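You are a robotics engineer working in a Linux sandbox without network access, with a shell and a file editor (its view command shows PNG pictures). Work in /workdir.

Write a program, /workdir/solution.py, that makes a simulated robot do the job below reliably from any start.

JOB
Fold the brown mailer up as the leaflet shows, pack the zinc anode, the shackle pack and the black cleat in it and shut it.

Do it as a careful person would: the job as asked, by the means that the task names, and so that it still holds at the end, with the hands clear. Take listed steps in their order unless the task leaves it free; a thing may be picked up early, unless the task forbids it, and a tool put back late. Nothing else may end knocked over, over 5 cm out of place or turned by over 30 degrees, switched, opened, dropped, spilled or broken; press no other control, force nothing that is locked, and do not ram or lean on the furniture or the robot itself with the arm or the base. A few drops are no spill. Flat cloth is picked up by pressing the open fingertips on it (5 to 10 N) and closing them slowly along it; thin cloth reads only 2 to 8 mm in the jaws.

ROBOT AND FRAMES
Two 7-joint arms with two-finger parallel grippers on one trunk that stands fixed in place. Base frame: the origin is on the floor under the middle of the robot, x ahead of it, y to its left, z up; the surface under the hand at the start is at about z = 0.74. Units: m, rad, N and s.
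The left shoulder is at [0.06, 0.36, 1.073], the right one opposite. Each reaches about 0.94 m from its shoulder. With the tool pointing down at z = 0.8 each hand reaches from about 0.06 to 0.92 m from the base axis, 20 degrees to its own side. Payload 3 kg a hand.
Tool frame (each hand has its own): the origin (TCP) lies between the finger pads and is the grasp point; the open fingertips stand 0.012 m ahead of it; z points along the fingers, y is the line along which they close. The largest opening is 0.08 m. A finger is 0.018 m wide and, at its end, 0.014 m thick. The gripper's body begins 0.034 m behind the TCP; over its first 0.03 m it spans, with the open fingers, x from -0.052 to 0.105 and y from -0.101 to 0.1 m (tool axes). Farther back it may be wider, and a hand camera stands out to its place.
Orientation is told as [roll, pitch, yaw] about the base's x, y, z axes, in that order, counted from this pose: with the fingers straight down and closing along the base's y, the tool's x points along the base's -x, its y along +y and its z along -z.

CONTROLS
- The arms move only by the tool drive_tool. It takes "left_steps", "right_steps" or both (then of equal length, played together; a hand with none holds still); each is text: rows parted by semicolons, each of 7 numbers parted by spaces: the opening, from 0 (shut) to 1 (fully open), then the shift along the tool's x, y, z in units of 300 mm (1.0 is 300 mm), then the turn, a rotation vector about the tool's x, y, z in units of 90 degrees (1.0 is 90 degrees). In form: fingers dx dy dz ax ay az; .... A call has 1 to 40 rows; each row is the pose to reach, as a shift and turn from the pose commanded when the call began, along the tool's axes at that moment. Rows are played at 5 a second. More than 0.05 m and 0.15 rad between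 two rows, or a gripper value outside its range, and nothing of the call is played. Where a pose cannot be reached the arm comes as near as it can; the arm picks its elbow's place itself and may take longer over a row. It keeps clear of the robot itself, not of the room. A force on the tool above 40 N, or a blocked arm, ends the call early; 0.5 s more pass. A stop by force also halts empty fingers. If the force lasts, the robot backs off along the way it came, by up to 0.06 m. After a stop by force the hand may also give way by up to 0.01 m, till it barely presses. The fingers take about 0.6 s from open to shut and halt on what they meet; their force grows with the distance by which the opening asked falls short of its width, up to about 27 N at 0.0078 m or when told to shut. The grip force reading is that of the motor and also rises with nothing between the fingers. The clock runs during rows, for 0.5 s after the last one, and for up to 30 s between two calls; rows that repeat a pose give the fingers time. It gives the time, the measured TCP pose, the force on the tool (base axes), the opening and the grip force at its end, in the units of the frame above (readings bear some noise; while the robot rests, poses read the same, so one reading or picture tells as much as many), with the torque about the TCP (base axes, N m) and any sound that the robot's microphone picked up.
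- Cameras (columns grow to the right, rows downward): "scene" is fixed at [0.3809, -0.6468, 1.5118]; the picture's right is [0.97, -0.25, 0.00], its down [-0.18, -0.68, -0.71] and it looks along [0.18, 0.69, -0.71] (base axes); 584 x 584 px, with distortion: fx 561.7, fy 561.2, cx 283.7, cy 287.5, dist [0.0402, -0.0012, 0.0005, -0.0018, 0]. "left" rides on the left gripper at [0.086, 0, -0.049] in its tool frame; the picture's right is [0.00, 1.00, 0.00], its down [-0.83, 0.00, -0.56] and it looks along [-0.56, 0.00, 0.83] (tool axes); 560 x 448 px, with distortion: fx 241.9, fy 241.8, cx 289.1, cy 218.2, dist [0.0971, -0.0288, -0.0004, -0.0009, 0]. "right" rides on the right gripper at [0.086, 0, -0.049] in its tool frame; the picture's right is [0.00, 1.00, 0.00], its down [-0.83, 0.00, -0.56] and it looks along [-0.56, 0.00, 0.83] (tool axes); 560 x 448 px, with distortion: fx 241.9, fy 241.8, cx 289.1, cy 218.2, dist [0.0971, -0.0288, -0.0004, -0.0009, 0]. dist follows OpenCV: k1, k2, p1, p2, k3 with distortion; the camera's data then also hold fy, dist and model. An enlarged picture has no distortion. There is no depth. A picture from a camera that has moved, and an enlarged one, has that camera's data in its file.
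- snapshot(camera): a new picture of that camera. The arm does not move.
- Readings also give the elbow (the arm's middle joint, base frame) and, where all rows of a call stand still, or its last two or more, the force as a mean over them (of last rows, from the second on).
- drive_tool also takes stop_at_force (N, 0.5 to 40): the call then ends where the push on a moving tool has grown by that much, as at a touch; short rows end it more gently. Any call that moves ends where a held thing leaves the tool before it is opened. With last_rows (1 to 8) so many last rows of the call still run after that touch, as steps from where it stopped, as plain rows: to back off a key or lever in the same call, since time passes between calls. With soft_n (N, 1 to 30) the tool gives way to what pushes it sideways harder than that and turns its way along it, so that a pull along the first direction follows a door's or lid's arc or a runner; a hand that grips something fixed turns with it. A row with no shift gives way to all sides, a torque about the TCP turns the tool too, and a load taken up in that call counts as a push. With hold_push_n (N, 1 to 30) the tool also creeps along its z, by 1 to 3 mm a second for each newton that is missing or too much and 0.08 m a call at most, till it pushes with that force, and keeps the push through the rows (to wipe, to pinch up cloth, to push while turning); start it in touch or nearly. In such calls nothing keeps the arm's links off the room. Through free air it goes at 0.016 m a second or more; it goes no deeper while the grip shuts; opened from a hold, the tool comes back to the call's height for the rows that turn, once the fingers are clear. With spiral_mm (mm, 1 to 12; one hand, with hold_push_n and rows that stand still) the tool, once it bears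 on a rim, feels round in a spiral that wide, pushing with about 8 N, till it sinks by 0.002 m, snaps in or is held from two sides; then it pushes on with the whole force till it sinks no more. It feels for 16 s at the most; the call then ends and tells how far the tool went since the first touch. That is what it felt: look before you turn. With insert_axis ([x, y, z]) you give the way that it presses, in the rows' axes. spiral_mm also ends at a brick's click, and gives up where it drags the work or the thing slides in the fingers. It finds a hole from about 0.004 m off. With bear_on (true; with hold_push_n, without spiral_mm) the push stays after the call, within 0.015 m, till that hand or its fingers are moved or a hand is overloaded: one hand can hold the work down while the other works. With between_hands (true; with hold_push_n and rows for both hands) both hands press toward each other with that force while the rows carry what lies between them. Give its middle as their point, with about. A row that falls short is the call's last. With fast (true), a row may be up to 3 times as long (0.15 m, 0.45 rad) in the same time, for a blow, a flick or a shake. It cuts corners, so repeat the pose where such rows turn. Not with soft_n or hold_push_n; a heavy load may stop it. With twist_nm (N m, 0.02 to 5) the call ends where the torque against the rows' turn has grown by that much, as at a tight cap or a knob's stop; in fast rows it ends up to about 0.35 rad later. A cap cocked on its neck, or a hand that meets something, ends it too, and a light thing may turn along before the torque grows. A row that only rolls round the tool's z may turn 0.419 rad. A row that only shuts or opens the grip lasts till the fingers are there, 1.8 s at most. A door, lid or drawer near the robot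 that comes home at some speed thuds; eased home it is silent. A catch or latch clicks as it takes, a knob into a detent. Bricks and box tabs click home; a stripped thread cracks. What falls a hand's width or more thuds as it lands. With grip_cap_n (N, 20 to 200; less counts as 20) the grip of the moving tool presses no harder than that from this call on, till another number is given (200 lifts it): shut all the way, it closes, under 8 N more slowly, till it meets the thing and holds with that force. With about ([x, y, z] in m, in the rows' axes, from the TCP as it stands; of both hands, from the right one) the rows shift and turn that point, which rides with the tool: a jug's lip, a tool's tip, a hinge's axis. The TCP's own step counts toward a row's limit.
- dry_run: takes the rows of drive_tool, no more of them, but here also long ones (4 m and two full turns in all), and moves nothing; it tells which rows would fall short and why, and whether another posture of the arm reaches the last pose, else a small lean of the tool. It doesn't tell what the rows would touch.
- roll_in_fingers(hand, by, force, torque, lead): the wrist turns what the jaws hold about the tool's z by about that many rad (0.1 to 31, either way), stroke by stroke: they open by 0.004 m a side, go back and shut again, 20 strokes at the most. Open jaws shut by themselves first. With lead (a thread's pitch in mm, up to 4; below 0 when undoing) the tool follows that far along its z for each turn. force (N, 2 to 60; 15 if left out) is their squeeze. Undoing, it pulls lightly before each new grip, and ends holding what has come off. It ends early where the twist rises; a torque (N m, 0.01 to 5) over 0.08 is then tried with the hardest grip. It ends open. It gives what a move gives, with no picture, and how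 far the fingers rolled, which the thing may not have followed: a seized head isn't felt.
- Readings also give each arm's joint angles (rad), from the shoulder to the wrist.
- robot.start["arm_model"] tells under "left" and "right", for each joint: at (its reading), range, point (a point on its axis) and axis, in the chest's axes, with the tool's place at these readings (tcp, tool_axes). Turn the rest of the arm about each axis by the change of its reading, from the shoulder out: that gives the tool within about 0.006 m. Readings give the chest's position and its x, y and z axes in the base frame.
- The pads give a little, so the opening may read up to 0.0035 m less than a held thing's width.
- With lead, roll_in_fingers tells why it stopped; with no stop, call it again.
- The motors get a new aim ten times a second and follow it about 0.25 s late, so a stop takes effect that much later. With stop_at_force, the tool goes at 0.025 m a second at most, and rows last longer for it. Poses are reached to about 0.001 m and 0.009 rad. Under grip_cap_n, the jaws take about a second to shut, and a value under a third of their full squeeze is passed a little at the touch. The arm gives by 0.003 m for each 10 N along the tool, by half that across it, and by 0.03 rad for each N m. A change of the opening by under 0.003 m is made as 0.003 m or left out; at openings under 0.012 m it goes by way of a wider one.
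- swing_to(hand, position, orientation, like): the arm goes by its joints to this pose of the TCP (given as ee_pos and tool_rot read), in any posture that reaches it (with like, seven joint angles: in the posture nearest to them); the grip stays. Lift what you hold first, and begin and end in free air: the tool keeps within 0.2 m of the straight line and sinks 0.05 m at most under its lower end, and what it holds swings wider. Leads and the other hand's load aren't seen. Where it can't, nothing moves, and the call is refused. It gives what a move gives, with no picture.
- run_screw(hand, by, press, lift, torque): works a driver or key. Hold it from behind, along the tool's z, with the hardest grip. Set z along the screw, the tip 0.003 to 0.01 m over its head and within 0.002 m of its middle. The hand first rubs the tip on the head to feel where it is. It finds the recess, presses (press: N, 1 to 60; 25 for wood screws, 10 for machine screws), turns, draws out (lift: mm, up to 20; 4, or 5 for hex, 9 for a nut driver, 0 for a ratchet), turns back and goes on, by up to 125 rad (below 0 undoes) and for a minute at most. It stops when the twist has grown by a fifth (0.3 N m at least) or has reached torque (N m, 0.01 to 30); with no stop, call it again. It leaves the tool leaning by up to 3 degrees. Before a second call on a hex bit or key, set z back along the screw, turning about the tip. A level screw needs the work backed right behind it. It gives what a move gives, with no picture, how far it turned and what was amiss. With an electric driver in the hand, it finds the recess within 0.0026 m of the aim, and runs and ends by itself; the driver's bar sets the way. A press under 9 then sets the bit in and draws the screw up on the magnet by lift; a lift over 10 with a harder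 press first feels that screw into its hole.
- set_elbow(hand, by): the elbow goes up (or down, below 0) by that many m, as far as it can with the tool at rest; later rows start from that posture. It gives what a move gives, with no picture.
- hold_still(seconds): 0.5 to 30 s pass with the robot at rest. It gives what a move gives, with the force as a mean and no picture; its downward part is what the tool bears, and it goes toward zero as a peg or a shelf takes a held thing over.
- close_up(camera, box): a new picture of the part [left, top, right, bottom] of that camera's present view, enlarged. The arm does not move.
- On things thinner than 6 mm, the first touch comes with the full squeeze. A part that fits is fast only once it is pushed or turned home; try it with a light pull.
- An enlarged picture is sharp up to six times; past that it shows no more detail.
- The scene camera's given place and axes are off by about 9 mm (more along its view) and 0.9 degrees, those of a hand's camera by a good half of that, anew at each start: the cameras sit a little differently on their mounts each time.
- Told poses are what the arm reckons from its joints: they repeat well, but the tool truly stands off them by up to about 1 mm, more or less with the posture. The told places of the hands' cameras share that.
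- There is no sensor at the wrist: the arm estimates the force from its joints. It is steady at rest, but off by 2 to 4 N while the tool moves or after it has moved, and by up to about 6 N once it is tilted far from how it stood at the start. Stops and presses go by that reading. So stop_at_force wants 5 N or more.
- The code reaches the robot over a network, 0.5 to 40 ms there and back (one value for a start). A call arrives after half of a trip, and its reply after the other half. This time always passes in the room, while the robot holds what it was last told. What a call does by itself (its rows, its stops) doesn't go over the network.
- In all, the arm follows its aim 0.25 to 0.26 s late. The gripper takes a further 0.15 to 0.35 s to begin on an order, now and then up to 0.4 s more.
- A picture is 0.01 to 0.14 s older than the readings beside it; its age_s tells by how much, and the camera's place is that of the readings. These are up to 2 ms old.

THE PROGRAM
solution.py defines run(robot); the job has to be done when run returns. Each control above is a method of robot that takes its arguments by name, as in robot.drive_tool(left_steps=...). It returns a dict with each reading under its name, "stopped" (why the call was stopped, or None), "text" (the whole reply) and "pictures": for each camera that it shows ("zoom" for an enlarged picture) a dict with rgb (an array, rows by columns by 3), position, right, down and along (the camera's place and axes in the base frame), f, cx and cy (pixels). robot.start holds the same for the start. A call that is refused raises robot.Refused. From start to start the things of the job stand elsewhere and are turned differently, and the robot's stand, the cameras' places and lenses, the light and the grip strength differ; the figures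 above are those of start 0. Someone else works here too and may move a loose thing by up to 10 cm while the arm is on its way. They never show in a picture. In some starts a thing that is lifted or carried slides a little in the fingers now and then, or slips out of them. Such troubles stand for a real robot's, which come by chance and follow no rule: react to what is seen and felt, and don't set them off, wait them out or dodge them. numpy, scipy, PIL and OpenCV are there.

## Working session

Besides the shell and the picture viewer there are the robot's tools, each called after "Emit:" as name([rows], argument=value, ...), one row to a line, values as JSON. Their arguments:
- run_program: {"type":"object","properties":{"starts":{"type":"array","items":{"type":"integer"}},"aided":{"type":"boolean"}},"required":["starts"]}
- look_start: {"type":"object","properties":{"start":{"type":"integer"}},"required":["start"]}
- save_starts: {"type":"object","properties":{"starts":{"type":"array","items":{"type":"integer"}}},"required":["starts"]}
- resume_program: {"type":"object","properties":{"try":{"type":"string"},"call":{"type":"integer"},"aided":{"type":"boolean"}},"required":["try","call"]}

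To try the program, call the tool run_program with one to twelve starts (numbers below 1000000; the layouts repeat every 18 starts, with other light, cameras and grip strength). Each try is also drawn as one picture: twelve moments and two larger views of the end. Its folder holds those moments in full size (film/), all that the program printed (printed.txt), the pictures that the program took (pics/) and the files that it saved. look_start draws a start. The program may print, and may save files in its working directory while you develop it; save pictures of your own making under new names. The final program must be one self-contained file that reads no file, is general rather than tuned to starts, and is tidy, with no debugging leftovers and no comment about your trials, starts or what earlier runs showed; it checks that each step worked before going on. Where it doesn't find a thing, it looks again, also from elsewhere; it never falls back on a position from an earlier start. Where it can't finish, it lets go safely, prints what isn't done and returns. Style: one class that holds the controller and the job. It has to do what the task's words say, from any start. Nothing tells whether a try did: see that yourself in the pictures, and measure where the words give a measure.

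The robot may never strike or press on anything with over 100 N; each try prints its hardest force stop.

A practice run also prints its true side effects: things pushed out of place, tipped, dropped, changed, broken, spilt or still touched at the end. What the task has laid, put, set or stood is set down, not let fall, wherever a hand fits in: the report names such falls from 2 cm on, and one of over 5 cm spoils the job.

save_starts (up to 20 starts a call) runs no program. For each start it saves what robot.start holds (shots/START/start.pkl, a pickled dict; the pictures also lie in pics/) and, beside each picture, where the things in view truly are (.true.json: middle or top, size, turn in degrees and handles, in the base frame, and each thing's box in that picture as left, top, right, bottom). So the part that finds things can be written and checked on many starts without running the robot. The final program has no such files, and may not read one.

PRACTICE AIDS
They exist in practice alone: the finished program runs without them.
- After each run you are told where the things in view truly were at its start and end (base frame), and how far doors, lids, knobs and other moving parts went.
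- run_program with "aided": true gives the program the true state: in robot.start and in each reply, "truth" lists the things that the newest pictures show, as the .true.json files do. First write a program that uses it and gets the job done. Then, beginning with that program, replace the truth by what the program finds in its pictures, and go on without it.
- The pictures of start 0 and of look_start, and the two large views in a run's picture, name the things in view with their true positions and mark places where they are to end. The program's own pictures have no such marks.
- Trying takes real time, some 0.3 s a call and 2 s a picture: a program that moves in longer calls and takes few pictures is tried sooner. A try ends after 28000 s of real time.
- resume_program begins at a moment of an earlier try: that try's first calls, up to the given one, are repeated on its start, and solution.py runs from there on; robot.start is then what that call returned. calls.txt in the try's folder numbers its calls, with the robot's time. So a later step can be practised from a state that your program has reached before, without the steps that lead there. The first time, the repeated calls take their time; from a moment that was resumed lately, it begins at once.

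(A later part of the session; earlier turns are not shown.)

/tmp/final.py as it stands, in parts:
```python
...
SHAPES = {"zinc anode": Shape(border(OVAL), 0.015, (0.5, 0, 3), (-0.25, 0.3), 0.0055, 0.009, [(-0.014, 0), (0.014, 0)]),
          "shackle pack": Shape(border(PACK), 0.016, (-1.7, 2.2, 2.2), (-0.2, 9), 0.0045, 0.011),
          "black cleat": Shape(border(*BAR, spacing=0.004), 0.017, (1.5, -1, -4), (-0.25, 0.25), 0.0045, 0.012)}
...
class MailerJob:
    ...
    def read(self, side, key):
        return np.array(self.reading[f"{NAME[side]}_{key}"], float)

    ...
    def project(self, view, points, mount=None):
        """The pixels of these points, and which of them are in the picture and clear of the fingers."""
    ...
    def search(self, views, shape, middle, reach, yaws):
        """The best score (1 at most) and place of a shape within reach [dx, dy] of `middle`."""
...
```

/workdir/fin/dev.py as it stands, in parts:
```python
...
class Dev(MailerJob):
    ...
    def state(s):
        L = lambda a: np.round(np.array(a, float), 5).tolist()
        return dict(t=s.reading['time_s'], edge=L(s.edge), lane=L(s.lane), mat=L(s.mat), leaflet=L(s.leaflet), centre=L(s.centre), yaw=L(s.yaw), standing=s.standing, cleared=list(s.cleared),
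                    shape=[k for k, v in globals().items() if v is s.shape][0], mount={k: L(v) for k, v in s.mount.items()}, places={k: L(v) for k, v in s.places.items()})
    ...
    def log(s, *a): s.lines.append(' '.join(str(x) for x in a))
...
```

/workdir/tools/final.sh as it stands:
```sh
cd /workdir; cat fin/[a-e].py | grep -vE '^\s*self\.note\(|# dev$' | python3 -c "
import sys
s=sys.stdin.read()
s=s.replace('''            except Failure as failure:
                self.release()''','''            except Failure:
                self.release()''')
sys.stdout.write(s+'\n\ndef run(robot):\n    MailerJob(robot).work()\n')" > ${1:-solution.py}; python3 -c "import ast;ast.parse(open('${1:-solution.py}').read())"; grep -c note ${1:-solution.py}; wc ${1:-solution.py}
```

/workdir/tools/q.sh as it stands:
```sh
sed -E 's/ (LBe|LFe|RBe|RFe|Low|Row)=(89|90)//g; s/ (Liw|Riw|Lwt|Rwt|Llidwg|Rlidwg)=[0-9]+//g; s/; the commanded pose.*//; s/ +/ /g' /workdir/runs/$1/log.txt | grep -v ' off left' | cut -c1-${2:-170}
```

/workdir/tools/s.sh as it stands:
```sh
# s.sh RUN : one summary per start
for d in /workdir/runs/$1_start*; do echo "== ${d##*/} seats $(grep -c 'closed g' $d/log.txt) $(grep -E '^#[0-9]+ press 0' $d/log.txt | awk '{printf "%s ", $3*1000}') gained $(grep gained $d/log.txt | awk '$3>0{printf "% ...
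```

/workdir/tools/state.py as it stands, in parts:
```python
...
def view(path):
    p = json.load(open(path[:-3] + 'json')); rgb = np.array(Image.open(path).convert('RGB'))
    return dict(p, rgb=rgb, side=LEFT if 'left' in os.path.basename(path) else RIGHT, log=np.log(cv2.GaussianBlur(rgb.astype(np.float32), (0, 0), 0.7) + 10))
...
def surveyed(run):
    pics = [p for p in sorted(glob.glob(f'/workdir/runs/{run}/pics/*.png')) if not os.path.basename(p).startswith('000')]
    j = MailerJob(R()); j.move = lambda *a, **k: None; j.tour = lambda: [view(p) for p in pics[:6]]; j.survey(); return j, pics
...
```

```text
truly, at the end (base frame, m): black cleat middle [0.552, 0.022, 0.751], turned 176.0 degrees; green fin core middle [0.524, 0.459, 0.749], turned -90.0 degrees; brown mailer right wall top middle [0.54, -0.111, 0.805], turned to 82.5 degrees (shut 90.0, open 0.0); wing nut middle [0.615, 0.43, 0.751], turned -90.0 degrees; brown mailer right outer wall middle [0.539, -0.114, 0.773], turned to 89.6 degrees (shut 90.0, open 0.0); brown mailer right lid wing middle [0.541, -0.102, 0.78], turned to 92.5 degrees (shut 90.0, open 0.0); brown mailer left wall top middle [0.55, 0.069, 0.805], turned to 80.1 degrees (shut 90.0, open 0.0); wing nut middle [0.675, 0.43, 0.751], turned -75.0 degrees; brass bush middle [0.61, 0.525, 0.749], turned -90.0 degrees; brown mailer left inner wall middle [0.55, 0.066, 0.775], turned to 99.2 degrees (shut 90.0, open 0.0); brown mailer lid middle [0.545, -0.021, 0.803], turned to 90.1 degrees (shut 90.0, open 0.0); glass cloth middle [0.575, -0.586, 0.757], its own corners [[0.65, -0.536, 0.743], [0.616, -0.656, 0.741], [0.642, -0.696, 0.758], [0.441, -0.526, 0.742]], 33% lying open; brown mailer tuck flap middle [0.493, -0.018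, 0.774], turned to 89.5 degrees (shut 90.0, open 0.0); brown mailer front wall middle [0.491, -0.017, 0.773], turned to 89.3 degrees (shut 90.0, open 0.0); red pouring cup middle [0.755, 0.398, 0.77], turned -90.0 degrees; white vent tube middle [0.755, 0.452, 0.775], turned -90.0 degrees
truly, parts that move: brown mailer left lid wing turns from 90 (shut) to 0 (open) degrees: 0 at the start, 0 to 163 on the way, 94.4 at the end; brown mailer left back ear turns from 90 (shut) to 0 (open) degrees: 0 at the start, -5.6 to 139.6 on the way, 89.5 at the end; brown mailer left wall top turns from 90 (shut) to 0 (open) degrees: 0 at the start, 0 to 93.6 on the way, 80.1 at the end; brown mailer left inner wall turns from 90 (shut) to 0 (open) degrees: 0 at the start, 0 to 109.9 on the way, 99.2 at the end; brown mailer right inner wall turns from 90 (shut) to 0 (open) degrees: 0 at the start, 0 to 100.6 on the way, 96.8 at the end; brown mailer left outer wall turns from 90 (shut) to 0 (open) degrees: -0 at the start, -0 to 90.4 on the way, 89.6 at the end; brown mailer lid turns from 90 (shut) to 0 (open) degrees: -0 at the start, -1.1 to 90.1 on the way, 90.1 at the end; brown mailer right wall top turns from 90 (shut) to 0 (open) degrees: 0 at the start, -0.4 to 99.3 on the way, 82.5 at the end
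The mailer is folded, packed and shut.

start 71: the program ran to its end; ended at 1021 s after 504 calls; force stops 0; side effects: none; picture: runs/064_start71/film.png
truly, at the start (base frame, m): brown mailer middle [0.481, -0.01, 0.741], turned 155.0 degrees; zinc anode middle [0.549, 0.231, 0.748], turned 95.0 degrees; brown mailer inside top [0.479, -0.013, 0.743], turned 155.0 degrees; shackle pack middle [0.579, -0.315, 0.748], turned -164.0 degrees; black cleat middle [0.744, 0.142, 0.748], turned 168.0 degrees; brown mailer left lid wing middle [0.503, -0.208, 0.741], turned to 0.0 degrees (shut 90.0, open 0.0); brown mailer left back ear middle [0.548, -0.134, 0.741], turned to 0.0 degrees (shut 90.0, open 0.0); brown mailer left inner wall middle [0.656, -0.093, 0.741], turned to 0.0 degrees (shut 90.0, open 0.0); brown mailer left wall top middle [0.625, -0.078, 0.741], turned to 0.0 degrees (shut 90.0, open 0.0); brown mailer left outer wall middle [0.594, -0.063, 0.741], turned to -0.0 degrees (shut 90.0, open 0.0); brown mailer lid middle [0.408, -0.163, 0.741], turned to -0.0 degrees (shut 90.0, open 0.0); brown mailer back wall middle [0.444, -0.087, 0.741], turned to -0.0 degrees (shut 90.0, open 0.0); brown mailer tuck flap middle [0.374, -0.235, 0.741], turned to -0.0 degrees (shut 90.0, open 0.0); brown mailer right front ear middle [0.415, 0.115, 0.741], turned to -0.0 degrees (shut 90.0, open 0.0); red pouring cup middle [0.655, 0.398, 0.77], turned -90.0 degrees; wing nut middle [0.515, 0.43, 0.751], turned -90.0 degrees
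truly, at the end (base frame, m): black cleat middle [0.553, 0.021, 0.751], turned 179.0 degrees; wing nut middle [0.515, 0.43, 0.751], turned -90.0 degrees; green fin core middle [0.424, 0.459, 0.749], turned -90.0 degrees; wing nut middle [0.575, 0.43, 0.751], turned -75.0 degrees; brown mailer right wall top middle [0.544, -0.111, 0.805], turned to 82.3 degrees (shut 90.0, open 0.0); red pouring cup middle [0.655, 0.398, 0.77], turned -90.0 degrees; brass bush middle [0.51, 0.525, 0.749], turned -90.0 degrees; brown mailer right outer wall middle [0.544, -0.114, 0.773], turned to 89.6 degrees (shut 90.0, open 0.0); white vent tube middle [0.655, 0.452, 0.775], turned -90.0 degrees; brown mailer right lid wing middle [0.545, -0.102, 0.78], turned to 93.3 degrees (shut 90.0, open 0.0); brown mailer left wall top middle [0.544, 0.069, 0.805], turned to 80.5 degrees (shut 90.0, open 0.0); brass bush middle [0.565, 0.525, 0.749], turned -90.0 degrees; glass cloth middle [0.475, -0.586, 0.757], its own corners [[0.55, -0.536, 0.743], [0.516, -0.656, 0.741], [0.542, -0.696, 0.758], [0.341, -0.526, 0.742]], 33% lying open; brown mailer left outer wall middle [0.544, 0.073, 0.773], turned to 89.6 degrees (shut 90.0, open 0.0); drilled block middle [0.655, 0.47, 0.749], turned -90.0 degrees; brown mailer left inner wall middle [0.544, 0.065, 0.775], turned to 98.8 degrees (shut 90.0, open 0.0)
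truly, parts that move: brown mailer left lid wing turns from 90 (shut) to 0 (open) degrees: 0 at the start, 0 to 163.3 on the way, 92.1 at the end; brown mailer left back ear turns from 90 (shut) to 0 (open) degrees: 0 at the start, -4.9 to 138.8 on the way, 89.5 at the end; brown mailer left inner wall turns from 90 (shut) to 0 (open) degrees: 0 at the start, 0 to 109.5 on the way, 98.8 at the end; brown mailer left wall top turns from 90 (shut) to 0 (open) degrees: 0 at the start, 0 to 93.2 on the way, 80.5 at the end; brown mailer left outer wall turns from 90 (shut) to 0 (open) degrees: -0 at the start, -0.1 to 90.4 on the way, 89.6 at the end; brown mailer lid turns from 90 (shut) to 0 (open) degrees: -0 at the start, -0.9 to 90.3 on the way, 90.3 at the end; brown mailer back wall turns from 90 (shut) to 0 (open) degrees: -0 at the start, -0 to 138 on the way, 90.9 at the end; brown mailer tuck flap turns from 90 (shut) to 0 (open) degrees: -0 at the start, -0.5 to 115 on the way, 89.3 at the end
The mailer is folded, packed and shut.

start 75: the program ran to its end; ended at 888 s after 415 calls; force stops 0; side effects: none; picture: runs/064_start75/film.png
truly, at the start (base frame, m): brown mailer middle [0.503, -0.053, 0.741], turned -16.0 degrees; zinc anode middle [0.36, 0.155, 0.748], turned -118.0 degrees; brown mailer inside top [0.504, -0.049, 0.743], turned -16.0 degrees; shackle pack middle [0.372, -0.266, 0.748], turned -45.0 degrees; black cleat middle [0.446, 0.288, 0.748], turned 16.0 degrees; red pouring cup middle [0.605, 0.398, 0.77], turned -90.0 degrees; brown mailer front wall middle [0.479, -0.135, 0.741], turned to 0.0 degrees (shut 90.0, open 0.0); brown mailer right front ear middle [0.588, -0.166, 0.741], turned to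 -0.0 degrees (shut 90.0, open 0.0); white vent tube middle [0.605, 0.452, 0.775], turned -90.0 degrees; brown mailer tuck flap middle [0.573, 0.186, 0.741], turned to -0.0 degrees (shut 90.0, open 0.0); wing nut middle [0.525, 0.43, 0.751], turned -75.0 degrees; wing nut middle [0.465, 0.43, 0.751], turned -90.0 degrees; brown mailer left front ear middle [0.37, -0.102, 0.741], turned to -0.0 degrees (shut 90.0, open 0.0); drilled block middle [0.605, 0.47, 0.749], turned -90.0 degrees; brown mailer right outer wall middle [0.623, -0.088, 0.741], turned to -0.0 degrees (shut 90.0, open 0.0); steel dowel middle [0.605, 0.5, 0.764], turned -90.0 degrees
truly, at the end (base frame, m): brown mailer middle [0.54, -0.021, 0.741], turned -93.0 degrees; black cleat middle [0.548, 0.022, 0.751], turned -3.0 degrees; wing nut middle [0.465, 0.43, 0.751], turned -90.0 degrees; wing nut middle [0.525, 0.43, 0.751], turned -75.0 degrees; red pouring cup middle [0.605, 0.398, 0.77], turned -90.0 degrees; green fin core middle [0.374, 0.459, 0.749], turned -90.0 degrees; white vent tube middle [0.605, 0.452, 0.775], turned -90.0 degrees; brown mailer right wall top middle [0.536, -0.111, 0.805], turned to 82.3 degrees (shut 90.0, open 0.0); brass bush middle [0.46, 0.525, 0.749], turned -90.0 degrees; brown mailer right outer wall middle [0.535, -0.115, 0.773], turned to 89.6 degrees (shut 90.0, open 0.0); brass bush middle [0.515, 0.525, 0.749], turned -90.0 degrees; brown mailer right lid wing middle [0.537, -0.102, 0.78], turned to 92.6 degrees (shut 90.0, open 0.0); drilled block middle [0.605, 0.47, 0.749], turned -90.0 degrees; steel dowel middle [0.605, 0.5, 0.764], turned -90.0 degrees; brown mailer left wall top middle [0.545, 0.069, 0.805], turned to 80.9 degrees (shut 90.0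, open 0.0); brown mailer left outer wall middle [0.545, 0.072, 0.773], turned to 89.6 degrees (shut 90.0, open 0.0)
truly, parts that move: brown mailer front wall turns from 90 (shut) to 0 (open) degrees: 0 at the start, 0 to 141.5 on the way, 89.2 at the end; brown mailer right front ear turns from 90 (shut) to 0 (open) degrees: -0 at the start, -13.7 to 149.3 on the way, 89.5 at the end; brown mailer tuck flap turns from 90 (shut) to 0 (open) degrees: -0 at the start, -0.9 to 115.6 on the way, 89.6 at the end; brown mailer left front ear turns from 90 (shut) to 0 (open) degrees: -0 at the start, -13.7 to 149.4 on the way, 89.5 at the end; brown mailer right outer wall turns from 90 (shut) to 0 (open) degrees: -0 at the start, -1.7 to 90.2 on the way, 89.6 at the end; brown mailer left lid wing turns from 90 (shut) to 0 (open) degrees: 0 at the start, 0 to 160.3 on the way, 93.6 at the end; brown mailer right wall top turns from 90 (shut) to 0 (open) degrees: 0 at the start, -0.4 to 98.8 on the way, 82.3 at the end; brown mailer lid turns from 90 (shut) to 0 (open) degrees: -0 at the start, -1 to 90.1 on the way, 90.1 at the end
The mailer is folded, packed and shut.

start 79: the program ran to its end; ended at 917 s after 436 calls; force stops 0; side effects: none; picture: runs/064_start79/film.png
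truly, at the start (base frame, m): brown mailer middle [0.474, 0.091, 0.741], turned -88.0 degrees; zinc anode middle [0.645, 0.358, 0.748], turned 114.0 degrees; brown mailer inside top [0.478, 0.091, 0.743], turned -88.0 degrees; shackle pack middle [0.714, -0.195, 0.748], turned 116.0 degrees; black cleat middle [0.738, 0.454, 0.748], turned 46.0 degrees; brown mailer left inner wall middle [0.467, 0.285, 0.741], turned to 0.0 degrees (shut 90.0, open 0.0); brown mailer left wall top middle [0.468, 0.251, 0.741], turned to 0.0 degrees (shut 90.0, open 0.0); brown mailer left outer wall middle [0.469, 0.216, 0.741], turned to -0.0 degrees (shut 90.0, open 0.0); brown mailer left front ear middle [0.386, 0.202, 0.741], turned to -0.0 degrees (shut 90.0, open 0.0); brown mailer left back ear middle [0.554, 0.207, 0.741], turned to 0.0 degrees (shut 90.0, open 0.0); brown mailer right inner wall middle [0.48, -0.103, 0.741], turned to 0.0 degrees (shut 90.0, open 0.0); brown mailer right wall top middle [0.479, -0.069, 0.741], turned to 0.0 degrees (shut 90.0, open 0.0); brown mailer right back ear middle [0.561, -0.02, 0.741], turned to 0.0 degrees (shut 90.0, open 0.0); brown mailer right outer wall middle [0.478, -0.034, 0.741], turned to -0.0 degrees (shut 90.0, open 0.0); brown mailer left lid wing middle [0.64, 0.202, 0.741], turned to 0.0 degrees (shut 90.0, open 0.0); brown mailer right lid wing middle [0.647, -0.009, 0.741], turned to 0.0 degrees (shut 90.0, open 0.0)
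truly, at the end (base frame, m): black cleat middle [0.556, 0.09, 0.751], turned 179.0 degrees; glass cloth middle [0.525, -0.436, 0.757], its own corners [[0.6, -0.386, 0.743], [0.566, -0.506, 0.741], [0.592, -0.546, 0.758], [0.391, -0.376, 0.742]], 33% lying open; brown mailer left wall top middle [0.548, 0.139, 0.805], turned to 80.5 degrees (shut 90.0, open 0.0); brown mailer left outer wall middle [0.548, 0.142, 0.773], turned to 89.6 degrees (shut 90.0, open 0.0); brown mailer left lid wing middle [0.548, 0.129, 0.78], turned to 94.0 degrees (shut 90.0, open 0.0); brown mailer left inner wall middle [0.547, 0.135, 0.775], turned to 98.8 degrees (shut 90.0, open 0.0); brown mailer lid middle [0.546, 0.049, 0.803], turned to 90.0 degrees (shut 90.0, open 0.0); brown mailer right wall top middle [0.543, -0.042, 0.805], turned to 82.9 degrees (shut 90.0, open 0.0); brown mailer tuck flap middle [0.494, 0.05, 0.774], turned to 89.7 degrees (shut 90.0, open 0.0); brown mailer front wall middle [0.491, 0.05, 0.773], turned to 89.2 degrees (shut 90.0, open 0.0); wing nut middle [0.565, 0.58, 0.751], turned -90.0 degrees; brown mailer right outer wall middle [0.543, -0.045, 0.773], turned to 89.6 degrees (shut 90.0, open 0.0); pigment pot middle [0.725, -0.42, 0.76], turned -90.0 degrees; green fin core middle [0.474, 0.609, 0.749], turned -90.0 degrees; brown mailer back wall middle [0.599, 0.047, 0.773], turned to 91.1 degrees (shut 90.0, open 0.0); wing nut middle [0.625, 0.58, 0.751], turned -75.0 degrees
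truly, parts that move: brown mailer left inner wall turns from 90 (shut) to 0 (open) degrees: 0 at the start, 0 to 108.1 on the way, 98.8 at the end; brown mailer left wall top turns from 90 (shut) to 0 (open) degrees: 0 at the start, 0 to 93.7 on the way, 80.5 at the end; brown mailer left outer wall turns from 90 (shut) to 0 (open) degrees: -0 at the start, -0 to 90.4 on the way, 89.6 at the end; brown mailer left front ear turns from 90 (shut) to 0 (open) degrees: -0 at the start, -12.1 to 148.6 on the way, 89.5 at the end; brown mailer left back ear turns from 90 (shut) to 0 (open) degrees: 0 at the start, -5.8 to 140.6 on the way, 89.5 at the end; brown mailer right inner wall turns from 90 (shut) to 0 (open) degrees: 0 at the start, 0 to 101.4 on the way, 96.4 at the end; brown mailer right wall top turns from 90 (shut) to 0 (open) degrees: 0 at the start, -0.4 to 98.4 on the way, 82.9 at the end; brown mailer right back ear turns from 90 (shut) to 0 (open) degrees: 0 at the start, -5.8 to 140.9 on the way, 89.5 at the end
The mailer is folded, packed and shut.
```

```bash
cd /workdir; bash tools/s.sh 064
```

```text
== 064_start59 seats 5 3.5 5 6.5 3.5  gained 352 730 332 
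#279 !! stopped in row 3 (right hand): the force on the tool passed its limit at 40 N (the readings are from after the  
== 064_start60 seats 3 3.5 6.5  gained 353 789 
#26 RETRY the zinc anode has been moved t50 true [0.621, 0.38, 0.748] 37.0 
#306 not found black cleat 0.62 [ 0.344  0.867 96.   ] t672 true [0.717, 0.338, 0.748] 141.0 
#330 not found black cleat 0.00 [-1.516 18.731  0.   ] t722 true [0.717, 0.338, 0.748] 141.0 
#331 !!  ['left hand out of reach, approached as far as the arm can: row 6 (row 6: the arm is stretched; short by 0.02 m and 0.017 rad)'] 
#331 RETRY a pose is out of reach t724 
#333 !!  ['left hand out of reach, approached as far as the arm can: row 1 (row 1: the arm is stretched; short by 0.012 m and 0.0 rad)'] 
#334 !!  ['left hand out of reach, approached as far as the arm can: row 1 (row 1: the arm is stretched; short by 0.02 m and 0.0 rad)'] 
#335 !!  ['left hand out of reach, approached as far as the arm can: row 1 (row 1: the arm is stretched; short by 0.033 m and 0.017 rad)'] 
#342 not found black cleat 0.00 [-1.516 18.731  0.   ] t748 true [0.717, 0.338, 0.748] 141.0 
#343 !!  ['left hand out of reach, approached as far as the arm can: row 6 (row 6: the arm is stretched; short by 0.02 m and 0.017 rad)'] 
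#343 RETRY a pose is out of reach t750 
#345 !!  ['left hand out of reach, approached as far as the arm can: row 1 (row 1: the arm is stretched; short by 0.012 m and 0.0 rad)'] 
#346 !!  ['left hand out of reach, approached as far as the arm can: row 1 (row 1: the arm is stretched; short by 0.02 m and 0.0 rad)'] 
#347 !!  ['left hand out of reach, approached as far as the arm can: row 1 (row 1: the arm is stretched; short by 0.038 m and 0.017 rad)'] 
#354 not found black cleat 0.00 [-1.516 18.731  0.   ] t773 true [0.717, 0.338, 0.748] 141.0 
#355 !!  ['left hand out of reach, approached as far as the arm can: row 6 (row 6: the arm is stretched; short by 0.02 m and 0.017 rad)'] 
#355 RETRY a pose is out of reach t775 
#357 !!  ['left hand out of reach, approached as far as the arm can: row 1 (row 1: the arm is stretched; short by 0.013 m and 0.0 rad)'] 
#358 !!  ['left hand out of reach, approached as far as the arm can: row 1 (row 1: the arm is stretched; short by 0.021 m and 0.0 rad)'] 
#359 !!  ['left hand out of reach, approached as far as the arm can: row 1 (row 1: the arm is stretched; short by 0.037 m and 0.017 rad)'] 
#366 not found black cleat 0.00 [-1.516 18.731  0.   ] t798 true [0.717, 0.338, 0.748] 141.0 
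#367 !!  ['left hand out of reach, approached as far as the arm can: row 6 (row 6: the arm is stretched; short by 0.02 m and 0.017 rad)'] 
#367 RETRY a pose is out of reach t800 
#369 !!  ['left hand out of reach, approached as far as the arm can: row 1 (row 1: the arm is stretched; short by 0.013 m and 0.0 rad)'] 
#370 !!  ['left hand out of reach, approached as far as the arm can: row 1 (row 1: the arm is stretched; short by 0.02 m and 0.0 rad)'] 
#371 !!  ['left hand out of reach, approached as far as the arm can: row 1 (row 1: the arm is stretched; short by 0.039 m and 0.017 rad)'] 
#378 not found black cleat 0.00 [-1.516 18.731  0.   ] t822 true [0.717, 0.338, 0.748] 141.0 
#379 !!  ['left hand out of reach, approached as far as the arm can: row 6 (row 6: the arm is stretched; short by 0.02 m and 0.017 rad)'] 
#379 RETRY a pose is out of reach t825 
#381 !!  ['left hand out of reach, approached as far as the arm can: row 1 (row 1: the arm is stretched; short by 0.013 m and 0.0 rad)'] 
#382 !!  ['left hand out of reach, approached as far as the arm can: row 1 (row 1: the arm is stretched; short by 0.02 m and 0.0 rad)'] 
#383 !!  ['left hand out of reach, approached as far as the arm can: row 1 (row 1: the arm is stretched; short by 0.038 m and 0.017 rad)'] 
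#384 FAILED a pose is out of reach t834 
== 064_start62 seats 4 3.5 6.5 6.5 3.5  gained 334 721 326 
== 064_start64 seats 5 3.5 5 6.5 3.5  gained 360 785 287 
== 064_start66 seats 2 5 6.5 8 5  gained 350 744 294 
#55 RETRY the black cleat has been moved t91 true [0.607, 0.264, 0.748] 5.0 
#277 !! stopped in row 1 (left hand): the force on the tool passed its limit at 40 N (the readings are from after the   
== 064_start67 seats 7 3.5 6.5 6.5 3.5  gained 349 764 241 
== 064_start68 seats 4 5 6.5 2 5  gained 350 797 260 
== 064_start69 seats 3 5 8 5 6.5  gained 362 770 320 
== 064_start70 seats 4 5 8 8 6.5 3.5  gained 347 781 271 
#140 !! stopped in row 7 (left hand): the force on the tool passed its limit at 40 N (the readings are from after the   
#140 RETRY stopped in row 7 (left hand): the force on the tool passed its limit at 40 N (the readings are from after the stop) t307 
== 064_start71 seats 9 3.5 8 6.5 5  gained 348 777 268 
#45 RETRY something slipped out of the jaws t72  
#359 RETRY something slipped out of the jaws t751 
== 064_start75 seats 5 3.5 6.5 5 3.5  gained 343 795 253 
== 064_start79 seats 3 3.5 6.5 6.5 3.5  gained 350 769 289 
#263 RETRY something slipped out of the jaws t597 
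#282 RETRY something slipped out of the jaws t625 
#297 RETRY the zinc anode has been moved t645 true [0.61, 0.403, 0.748] 144.0 
```

```bash
cd /workdir; grep -nE 'cleat|spot|STEP' runs/064_start60/log.txt | cut -c1-130 | head -36; echo; bash tools/q.sh 064_start70 130 | grep -B7 -A8 'RETRY'; for s in 59 66; do bash tools/q.sh 064_start$s 150 | grep -B4 -A5 'passed its'; done
```

```text
1:#0 STEP 0 find the mailer and the items t0  |  | l(0 0 0) r(0 0 0)
3:#17 spot zinc anode 0.92 [ 0.551  0.38  30.   ] t30 true [0.551, 0.382, 0.748] 32.0 | d(0.3 -0.0 0) -0.1 t0 | l(2 0 -0) r(0 0 2)
4:#17 spot shackle pack 0.97 [  0.555  -0.377 130.   ] t30 true [0.552, -0.381, 0.748] 128.0 | d(0.3 -0.0 0) -0.1 t0 | l(2 0 -0) r
5:#17 spot black cleat 0.81 [ 0.452  0.518 80.   ] t30 true [0.717, 0.338, 0.748] 141.0 | d(0.3 -0.0 0) -0.1 t0 | l(2 0 -0) r(0 0 
6:#17 STEP 1 raise the front wall t30  | d(0.3 -0.0 0) -0.1 t0 | l(2 0 -0) r(0 0 2)
28:#80 STEP 2 raise the back wall t174  | d(1.2 -0.4 1) -0.4 t0 | l(1 0 1) r(1 3 0)
43:#123 STEP 3 turn in the right ears t286  | d(-1.0 0.5 1) -0.4 t0 | l(2 0 0) r(0 2 2)
53:#167 STEP 4 turn in the left ears t390  | d(1.3 0.4 0) -0.2 t0 | l(2 -1 1) r(-1 1 2)
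60:#194 STEP 5 lock the left side t456 LBe=81 LFe=85 | d(1.1 -0.8 0) -0.1 t0 | l(1 0 1) r(0 -0 1)
77:#230 STEP 6 lock the right side t532 LBe=90 LFe=90 Liw=97 Low=90 Lwt=82 | d(0.7 -1.7 0) -0.2 t0 | l(1 -0 1) r(2 2 2)
96:#262 STEP 7 pack the zinc anode t597 true [0.618, 0.37, 0.748] 179.0 | d(0.0 -0.3 0) -0.5 t0 | l(1 -0 1) r(1 2 1)
108:#283 STEP 8 pack the shackle pack t633 true [0.552, -0.381, 0.748] 128.0 | d(0.1 -0.3 0) -0.1 t0 | l(1 1 -0) r(0 2 -1)
116:#301 STEP 9 pack the black cleat t665 true [0.717, 0.338, 0.748] 141.0 | d(-0.0 0.1 0) 0.1 t0 | l(2 1 1) r(-1 3 0)
118:#304 found black cleat 0.86 [ 0.455  0.741 88.675] t670 true [0.717, 0.338, 0.748] 141.0 | d(-0.0 0.1 0) 0.1 t0 | l(0 1 2) r(-
119:#306 not found black cleat 0.62 [ 0.344  0.867 96.   ] t672 true [0.717, 0.338, 0.748] 141.0 | d(-0.0 0.1 0) 0.1 t0 | l(2 1 1)
120:#323 spot black cleat 0.81 [ 0.596 -0.084 90.   ] t701 true [0.717, 0.338, 0.748] 141.0 | d(-0.0 0.1 0) 0.1 t0 | l(0 -0 0) r(-
121:#326 found black cleat 0.73 [-1.388 18.86  77.146] t708 true [0.717, 0.338, 0.748] 141.0 | d(-0.0 0.1 0) 0.1 t0 | l(1 0 1) r(-
122:#330 not found black cleat 0.00 [-1.516 18.731  0.   ] t722 true [0.717, 0.338, 0.748] 141.0 | d(-0.0 0.1 0) 0.1 t0 | l(1 0 2)
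130:#342 not found black cleat 0.00 [-1.516 18.731  0.   ] t748 true [0.717, 0.338, 0.748] 141.0 | d(-0.2 0.0 0) -0.0 t0 | l(1 1 -
138:#354 not found black cleat 0.00 [-1.516 18.731  0.   ] t773 true [0.717, 0.338, 0.748] 141.0 | d(0.0 0.2 0) 0.1 t0 | l(0 0 2) 
146:#366 not found black cleat 0.00 [-1.516 18.731  0.   ] t798 true [0.717, 0.338, 0.748] 141.0 | d(0.1 0.4 0) -0.1 t0 | l(2 1 2)
154:#378 not found black cleat 0.00 [-1.516 18.731  0.   ] t822 true [0.717, 0.338, 0.748] 141.0 | d(0.1 0.7 0) -0.2 t0 | l(2 1 2)

#107 STEP 2 raise the back wall t236 | d(1.7 -0.9 1) -0.2 t0 | l(2 -1 -1) r(1 2 1)
#115 carried t256 Fw=84 | d(0.8 0.7 1) -0.3 t0 at [ 0.577 -0.026] 60.3 | l(-0 -1 -1) r(-1 2 2)
#118 located 1.00 t263 Fw=84 | d(-1.6 1.7 1) -0.1 t0 at [ 0.579 -0.024] 60.1 | l(0 1 -1) r(1 1 2)
#125 carried t278 Fw=84 | d(-0.9 -0.3 1) 0.0 t0 at [ 0.563 -0.02 ] 70.0 | l(0 0 0) r(-0 2 1)
#128 located 1.00 t284 Fw=84 | d(-1.9 1.0 1) 0.2 t0 at [ 0.565 -0.02 ] 69.8 | l(0 -0 -0) r(0 1 0)
#137 press 0.0080 t297 Fw=84 | d(-1.9 1.0 1) 0.2 t0 | l(-6 2 18) r(0 1 -0)
#140 !! stopped in row 7 (left hand): the force on the tool passed its limit at 40 N (the readings are from after the 
#140 RETRY stopped in row 7 (left hand): the force on the tool passed its limit at 40 N (the readings are from after the stop)
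#149 located 1.00 t326 Fw=84 | d(-1.4 0.8 1) 0.5 t0 at [ 0.575 -0.02 ] 71.5 | l(3 -2 -2) r(-0 1 0)
#156 carried t339 Fw=84 | d(-0.9 -0.3 1) 0.0 t0 at [ 0.563 -0.02 ] 70.0 | l(2 -0 -1) r(-0 2 1)
#159 located 1.00 t345 Fw=84 | d(-1.8 0.9 1) 0.1 t0 at [ 0.564 -0.02 ] 69.9 | l(-0 -0 -1) r(1 0 2)
#168 press 0.0080 t357 Fw=84 | d(-1.8 0.9 1) 0.1 t0 | l(-7 1 19) r(1 2 2)
#173 back 142 t377 Bw=137 Fw=84 LBe=-2 lid=10 RBe=-2 | d(1.3 -10.7 0) 2.1 t0 | l(2 -1 16) r(-2 5 4)
#175 back done t394 Bw=80 Fw=84 | d(1.3 -10.7 1) 2.1 t0 | l(2 -0 15) r(0 3 2)
#181 located 1.00 t408 Bw=80 Fw=84 | d(-1.5 0.6 0) 0.6 t0 at [ 0.575 -0.021] 72.4 | l(1 2 -1) r(-0 1 -0)
#182 card [0.43 0.46 0.52 0.49 0.46 0.46 0.51 0.46] t411 | d(-1.5 0.6 0) 0.6 t0 | l(1 1 -2) r(1 4 -0)
#276 closed g0.0089 t641 Fw=90 | d(-0.3 -0.3 1) -0.2 t0 | l(4 -1 -5) r(-2 -1 3)
#277 off right [0.4 0.2 6. ] [-5.6 -3.2 12.8]
#278 off right [ 0.5 0.5 11.9] [-10.8 -6.6 27.2]
#278 pressed g0.0089 z0.0299 t643 Fw=90 | d(-0.3 -0.3 1) -0.2 t0 | l(6 -1 -6) r(-11 -7 27)
#279 !! stopped in row 3 (right hand): the force on the tool passed its limit at 40 N (the readings are from after the 
#282 closed g0.0106 t648 Fw=90 | d(0.7 -1.3 1) -0.2 t0 | l(2 2 -4) r(-2 -2 -0)
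#283 off right [0.1 0.5 3.3] [-4.7 -3.3 7.3]
#284 off right [0.5 0.4 4.2] [-3.6 -5.2 9.2]
#284 pressed g0.0104 z0.0222 t650 Fw=90 | d(0.7 -1.3 1) -0.2 t0 | l(2 2 -3) r(-4 -5 9)
#287 closed g0.0093 t655 Fw=90 | d(-0.3 -1.3 1) -0.2 t0 | l(3 5 -3) r(0 -3 -1)
#266 tilted t596 Bw=89 Fw=91 RBe=80 RFe=86 | d(-0.3 6.0 24) 0.1 t23 | l(-1 1 -0) r(0 0 -1)
#271 level t606 Fw=90 RFe=86 Row=34 | d(-1.4 2.0 1) 1.1 t0 | l(-1 2 2) r(-0 -2 -2)
#273 turned t614 Fw=90 Row=85 | d(-1.4 2.0 1) 0.1 t0 | l(-1 0 0) r(-2 0 1)
#274 rolled t621 Fw=90 | d(-0.4 1.0 1) 0.1 t0 | l(-1 -1 1) r(-1 1 2)
#277 !! stopped in row 1 (left hand): the force on the tool passed its limit at 40 N (the readings are from after the 
#280 closed g0.0104 t628 Fw=89 | d(-0.4 2.0 1) 0.1 t1 | l(-0 -0 1) r(-1 1 2)
#281 !! ['heard: click, click']
#282 off right [0.2 0.8 2.9] [-3.8 -0.7 7.5]
#282 pressed g0.0104 z0.0209 t630 Fw=89 | d(-0.4 2.0 1) 0.1 t0 | l(-0 -0 -1) r(-4 -1 8)
#283 off right [0. 0.7 3.4] [-1.7 0.9 0.2]
```

```bash
cd /workdir; bash tools/final.sh /tmp/final.py; cat > /tmp/v60.py <<'E'
import sys; sys.argv=['x']; exec(open('/workdir/tools/state.py').read().split("if __name__")[0])
j,pics=surveyed('064_start60'); np.set_printoptions(precision=3,suppress=True)
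print(j.edge,j.mat)
vs=[view(p) for p in pics[:6]]; sh=SHAPES['black cleat']; ims=[]
for v in vs:
    im=v['rgb'].copy()
    for c,col in (((0.717,0.338),(0,255,0)),((0.452,0.518),(255,0,0))):
        sc,pl=j.search([v],sh,c,(.015,.015),range(0,180,10)); print('%.2f'%sc,pl,end='   ')
        px=j.project(v,np.r_[c,0.757])[0]; cv2.circle(im,tuple(map(int,px)),32,col,1)
    print(); ims.append(im)
Image.fromarray(np.hstack(ims[3:])).save('/workdir/view/a.png')
E
python3 /tmp/v60.py
```

```text
0
 1185  7380 61369 /tmp/final.py
0.32700000000000007 [np.float64(-0.3059999999999997), np.float64(0.4299999999999998)]
0.00 [0.702 0.323 0.   ]   0.00 [0.437 0.503 0.   ]   
0.00 [0.702 0.323 0.   ]   0.00 [0.437 0.503 0.   ]   
0.10 [  0.711   0.332 110.   ]   0.00 [0.437 0.503 0.   ]   
0.00 [0.702 0.323 0.   ]   0.81 [ 0.455  0.524 80.   ]   
0.00 [0.702 0.323 0.   ]   0.00 [0.437 0.503 0.   ]   
0.34 [  0.717   0.332 140.   ]   0.03 [0.461 0.515 0.   ]   
```

View /workdir/view/a.png

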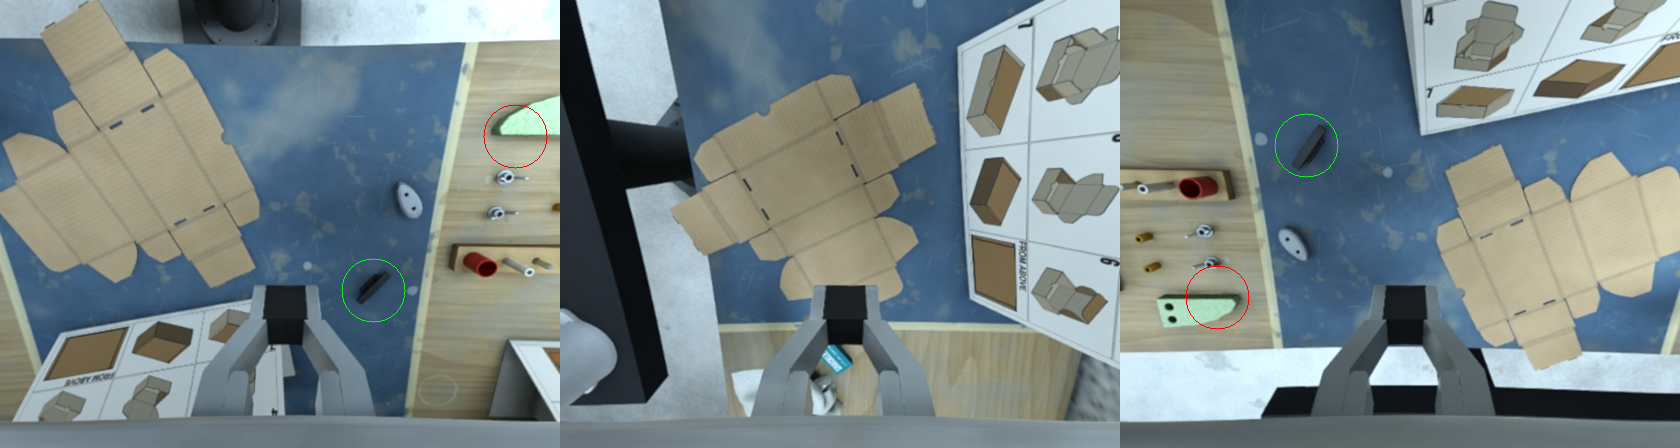

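```bash
cd /workdir; ls shots | wc -l; ls runs | grep -E '^0(5[3-7]|64)' | tr '\n' ' '; cat > /tmp/wb.py <<'E'
import sys,re,pickle; sys.argv=['x']; exec(open('/workdir/tools/state.py').read().split("if __name__")[0])
np.set_printoptions(precision=2,suppress=True)
# truth of the layouts from the logs
T={}
for d in sorted(glob.glob('/workdir/runs/05[4-6]_*'))+sorted(glob.glob('/workdir/runs/064_*')):
    n=int(d.split('start')[1])%18
    for m in re.finditer(r'#17 spot (\w+ \w+) .* true \[(.*?), (.*?), .*?\] (\S+)',open(d+'/log.txt').read()): T.setdefault(n,{})[m[1]]=np.array([float(m[2]),float(m[3]),float(m[4])])
print(sorted(T)); out={}
for d in sorted(glob.glob('/workdir/runs/05[4-7]_*'))+sorted(glob.glob('/workdir/runs/064_*')):
    run=os.path.basename(d); n=int(d.split('start')[1])%18
    j,pics=surveyed(run); out[run]=(j.centre,j.yaw,j.mount,j.edge,j.mat,pics[:6],T.get(n))
pickle.dump(out,open('/tmp/surveys.pkl','wb'))
E
time python3 /tmp/wb.py
```

```text
18
053_start36 053_start39 053_start41 053_start50 054_start37 054_start38 054_start39 054_start50 055_start40 055_start42 055_start43 055_start45 055_start46 055_start47 055_start48 055_start49 056_start45 056_start51 056_start52 056_start53 057_start54 057_start55 057_start56 057_start57 057_start58 057_start61 057_start63 057_start65 064_start59 064_start60 064_start62 064_start64 064_start66 064_start67 064_start68 064_start69 064_start70 064_start71 064_start75 064_start79 [1, 2, 3, 4, 5, 6, 7, 8, 9, 10, 11, 12, 13, 14, 15, 16, 17]
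real	2m21.103s
user	2m21.272s
sys	0m0.836s
```

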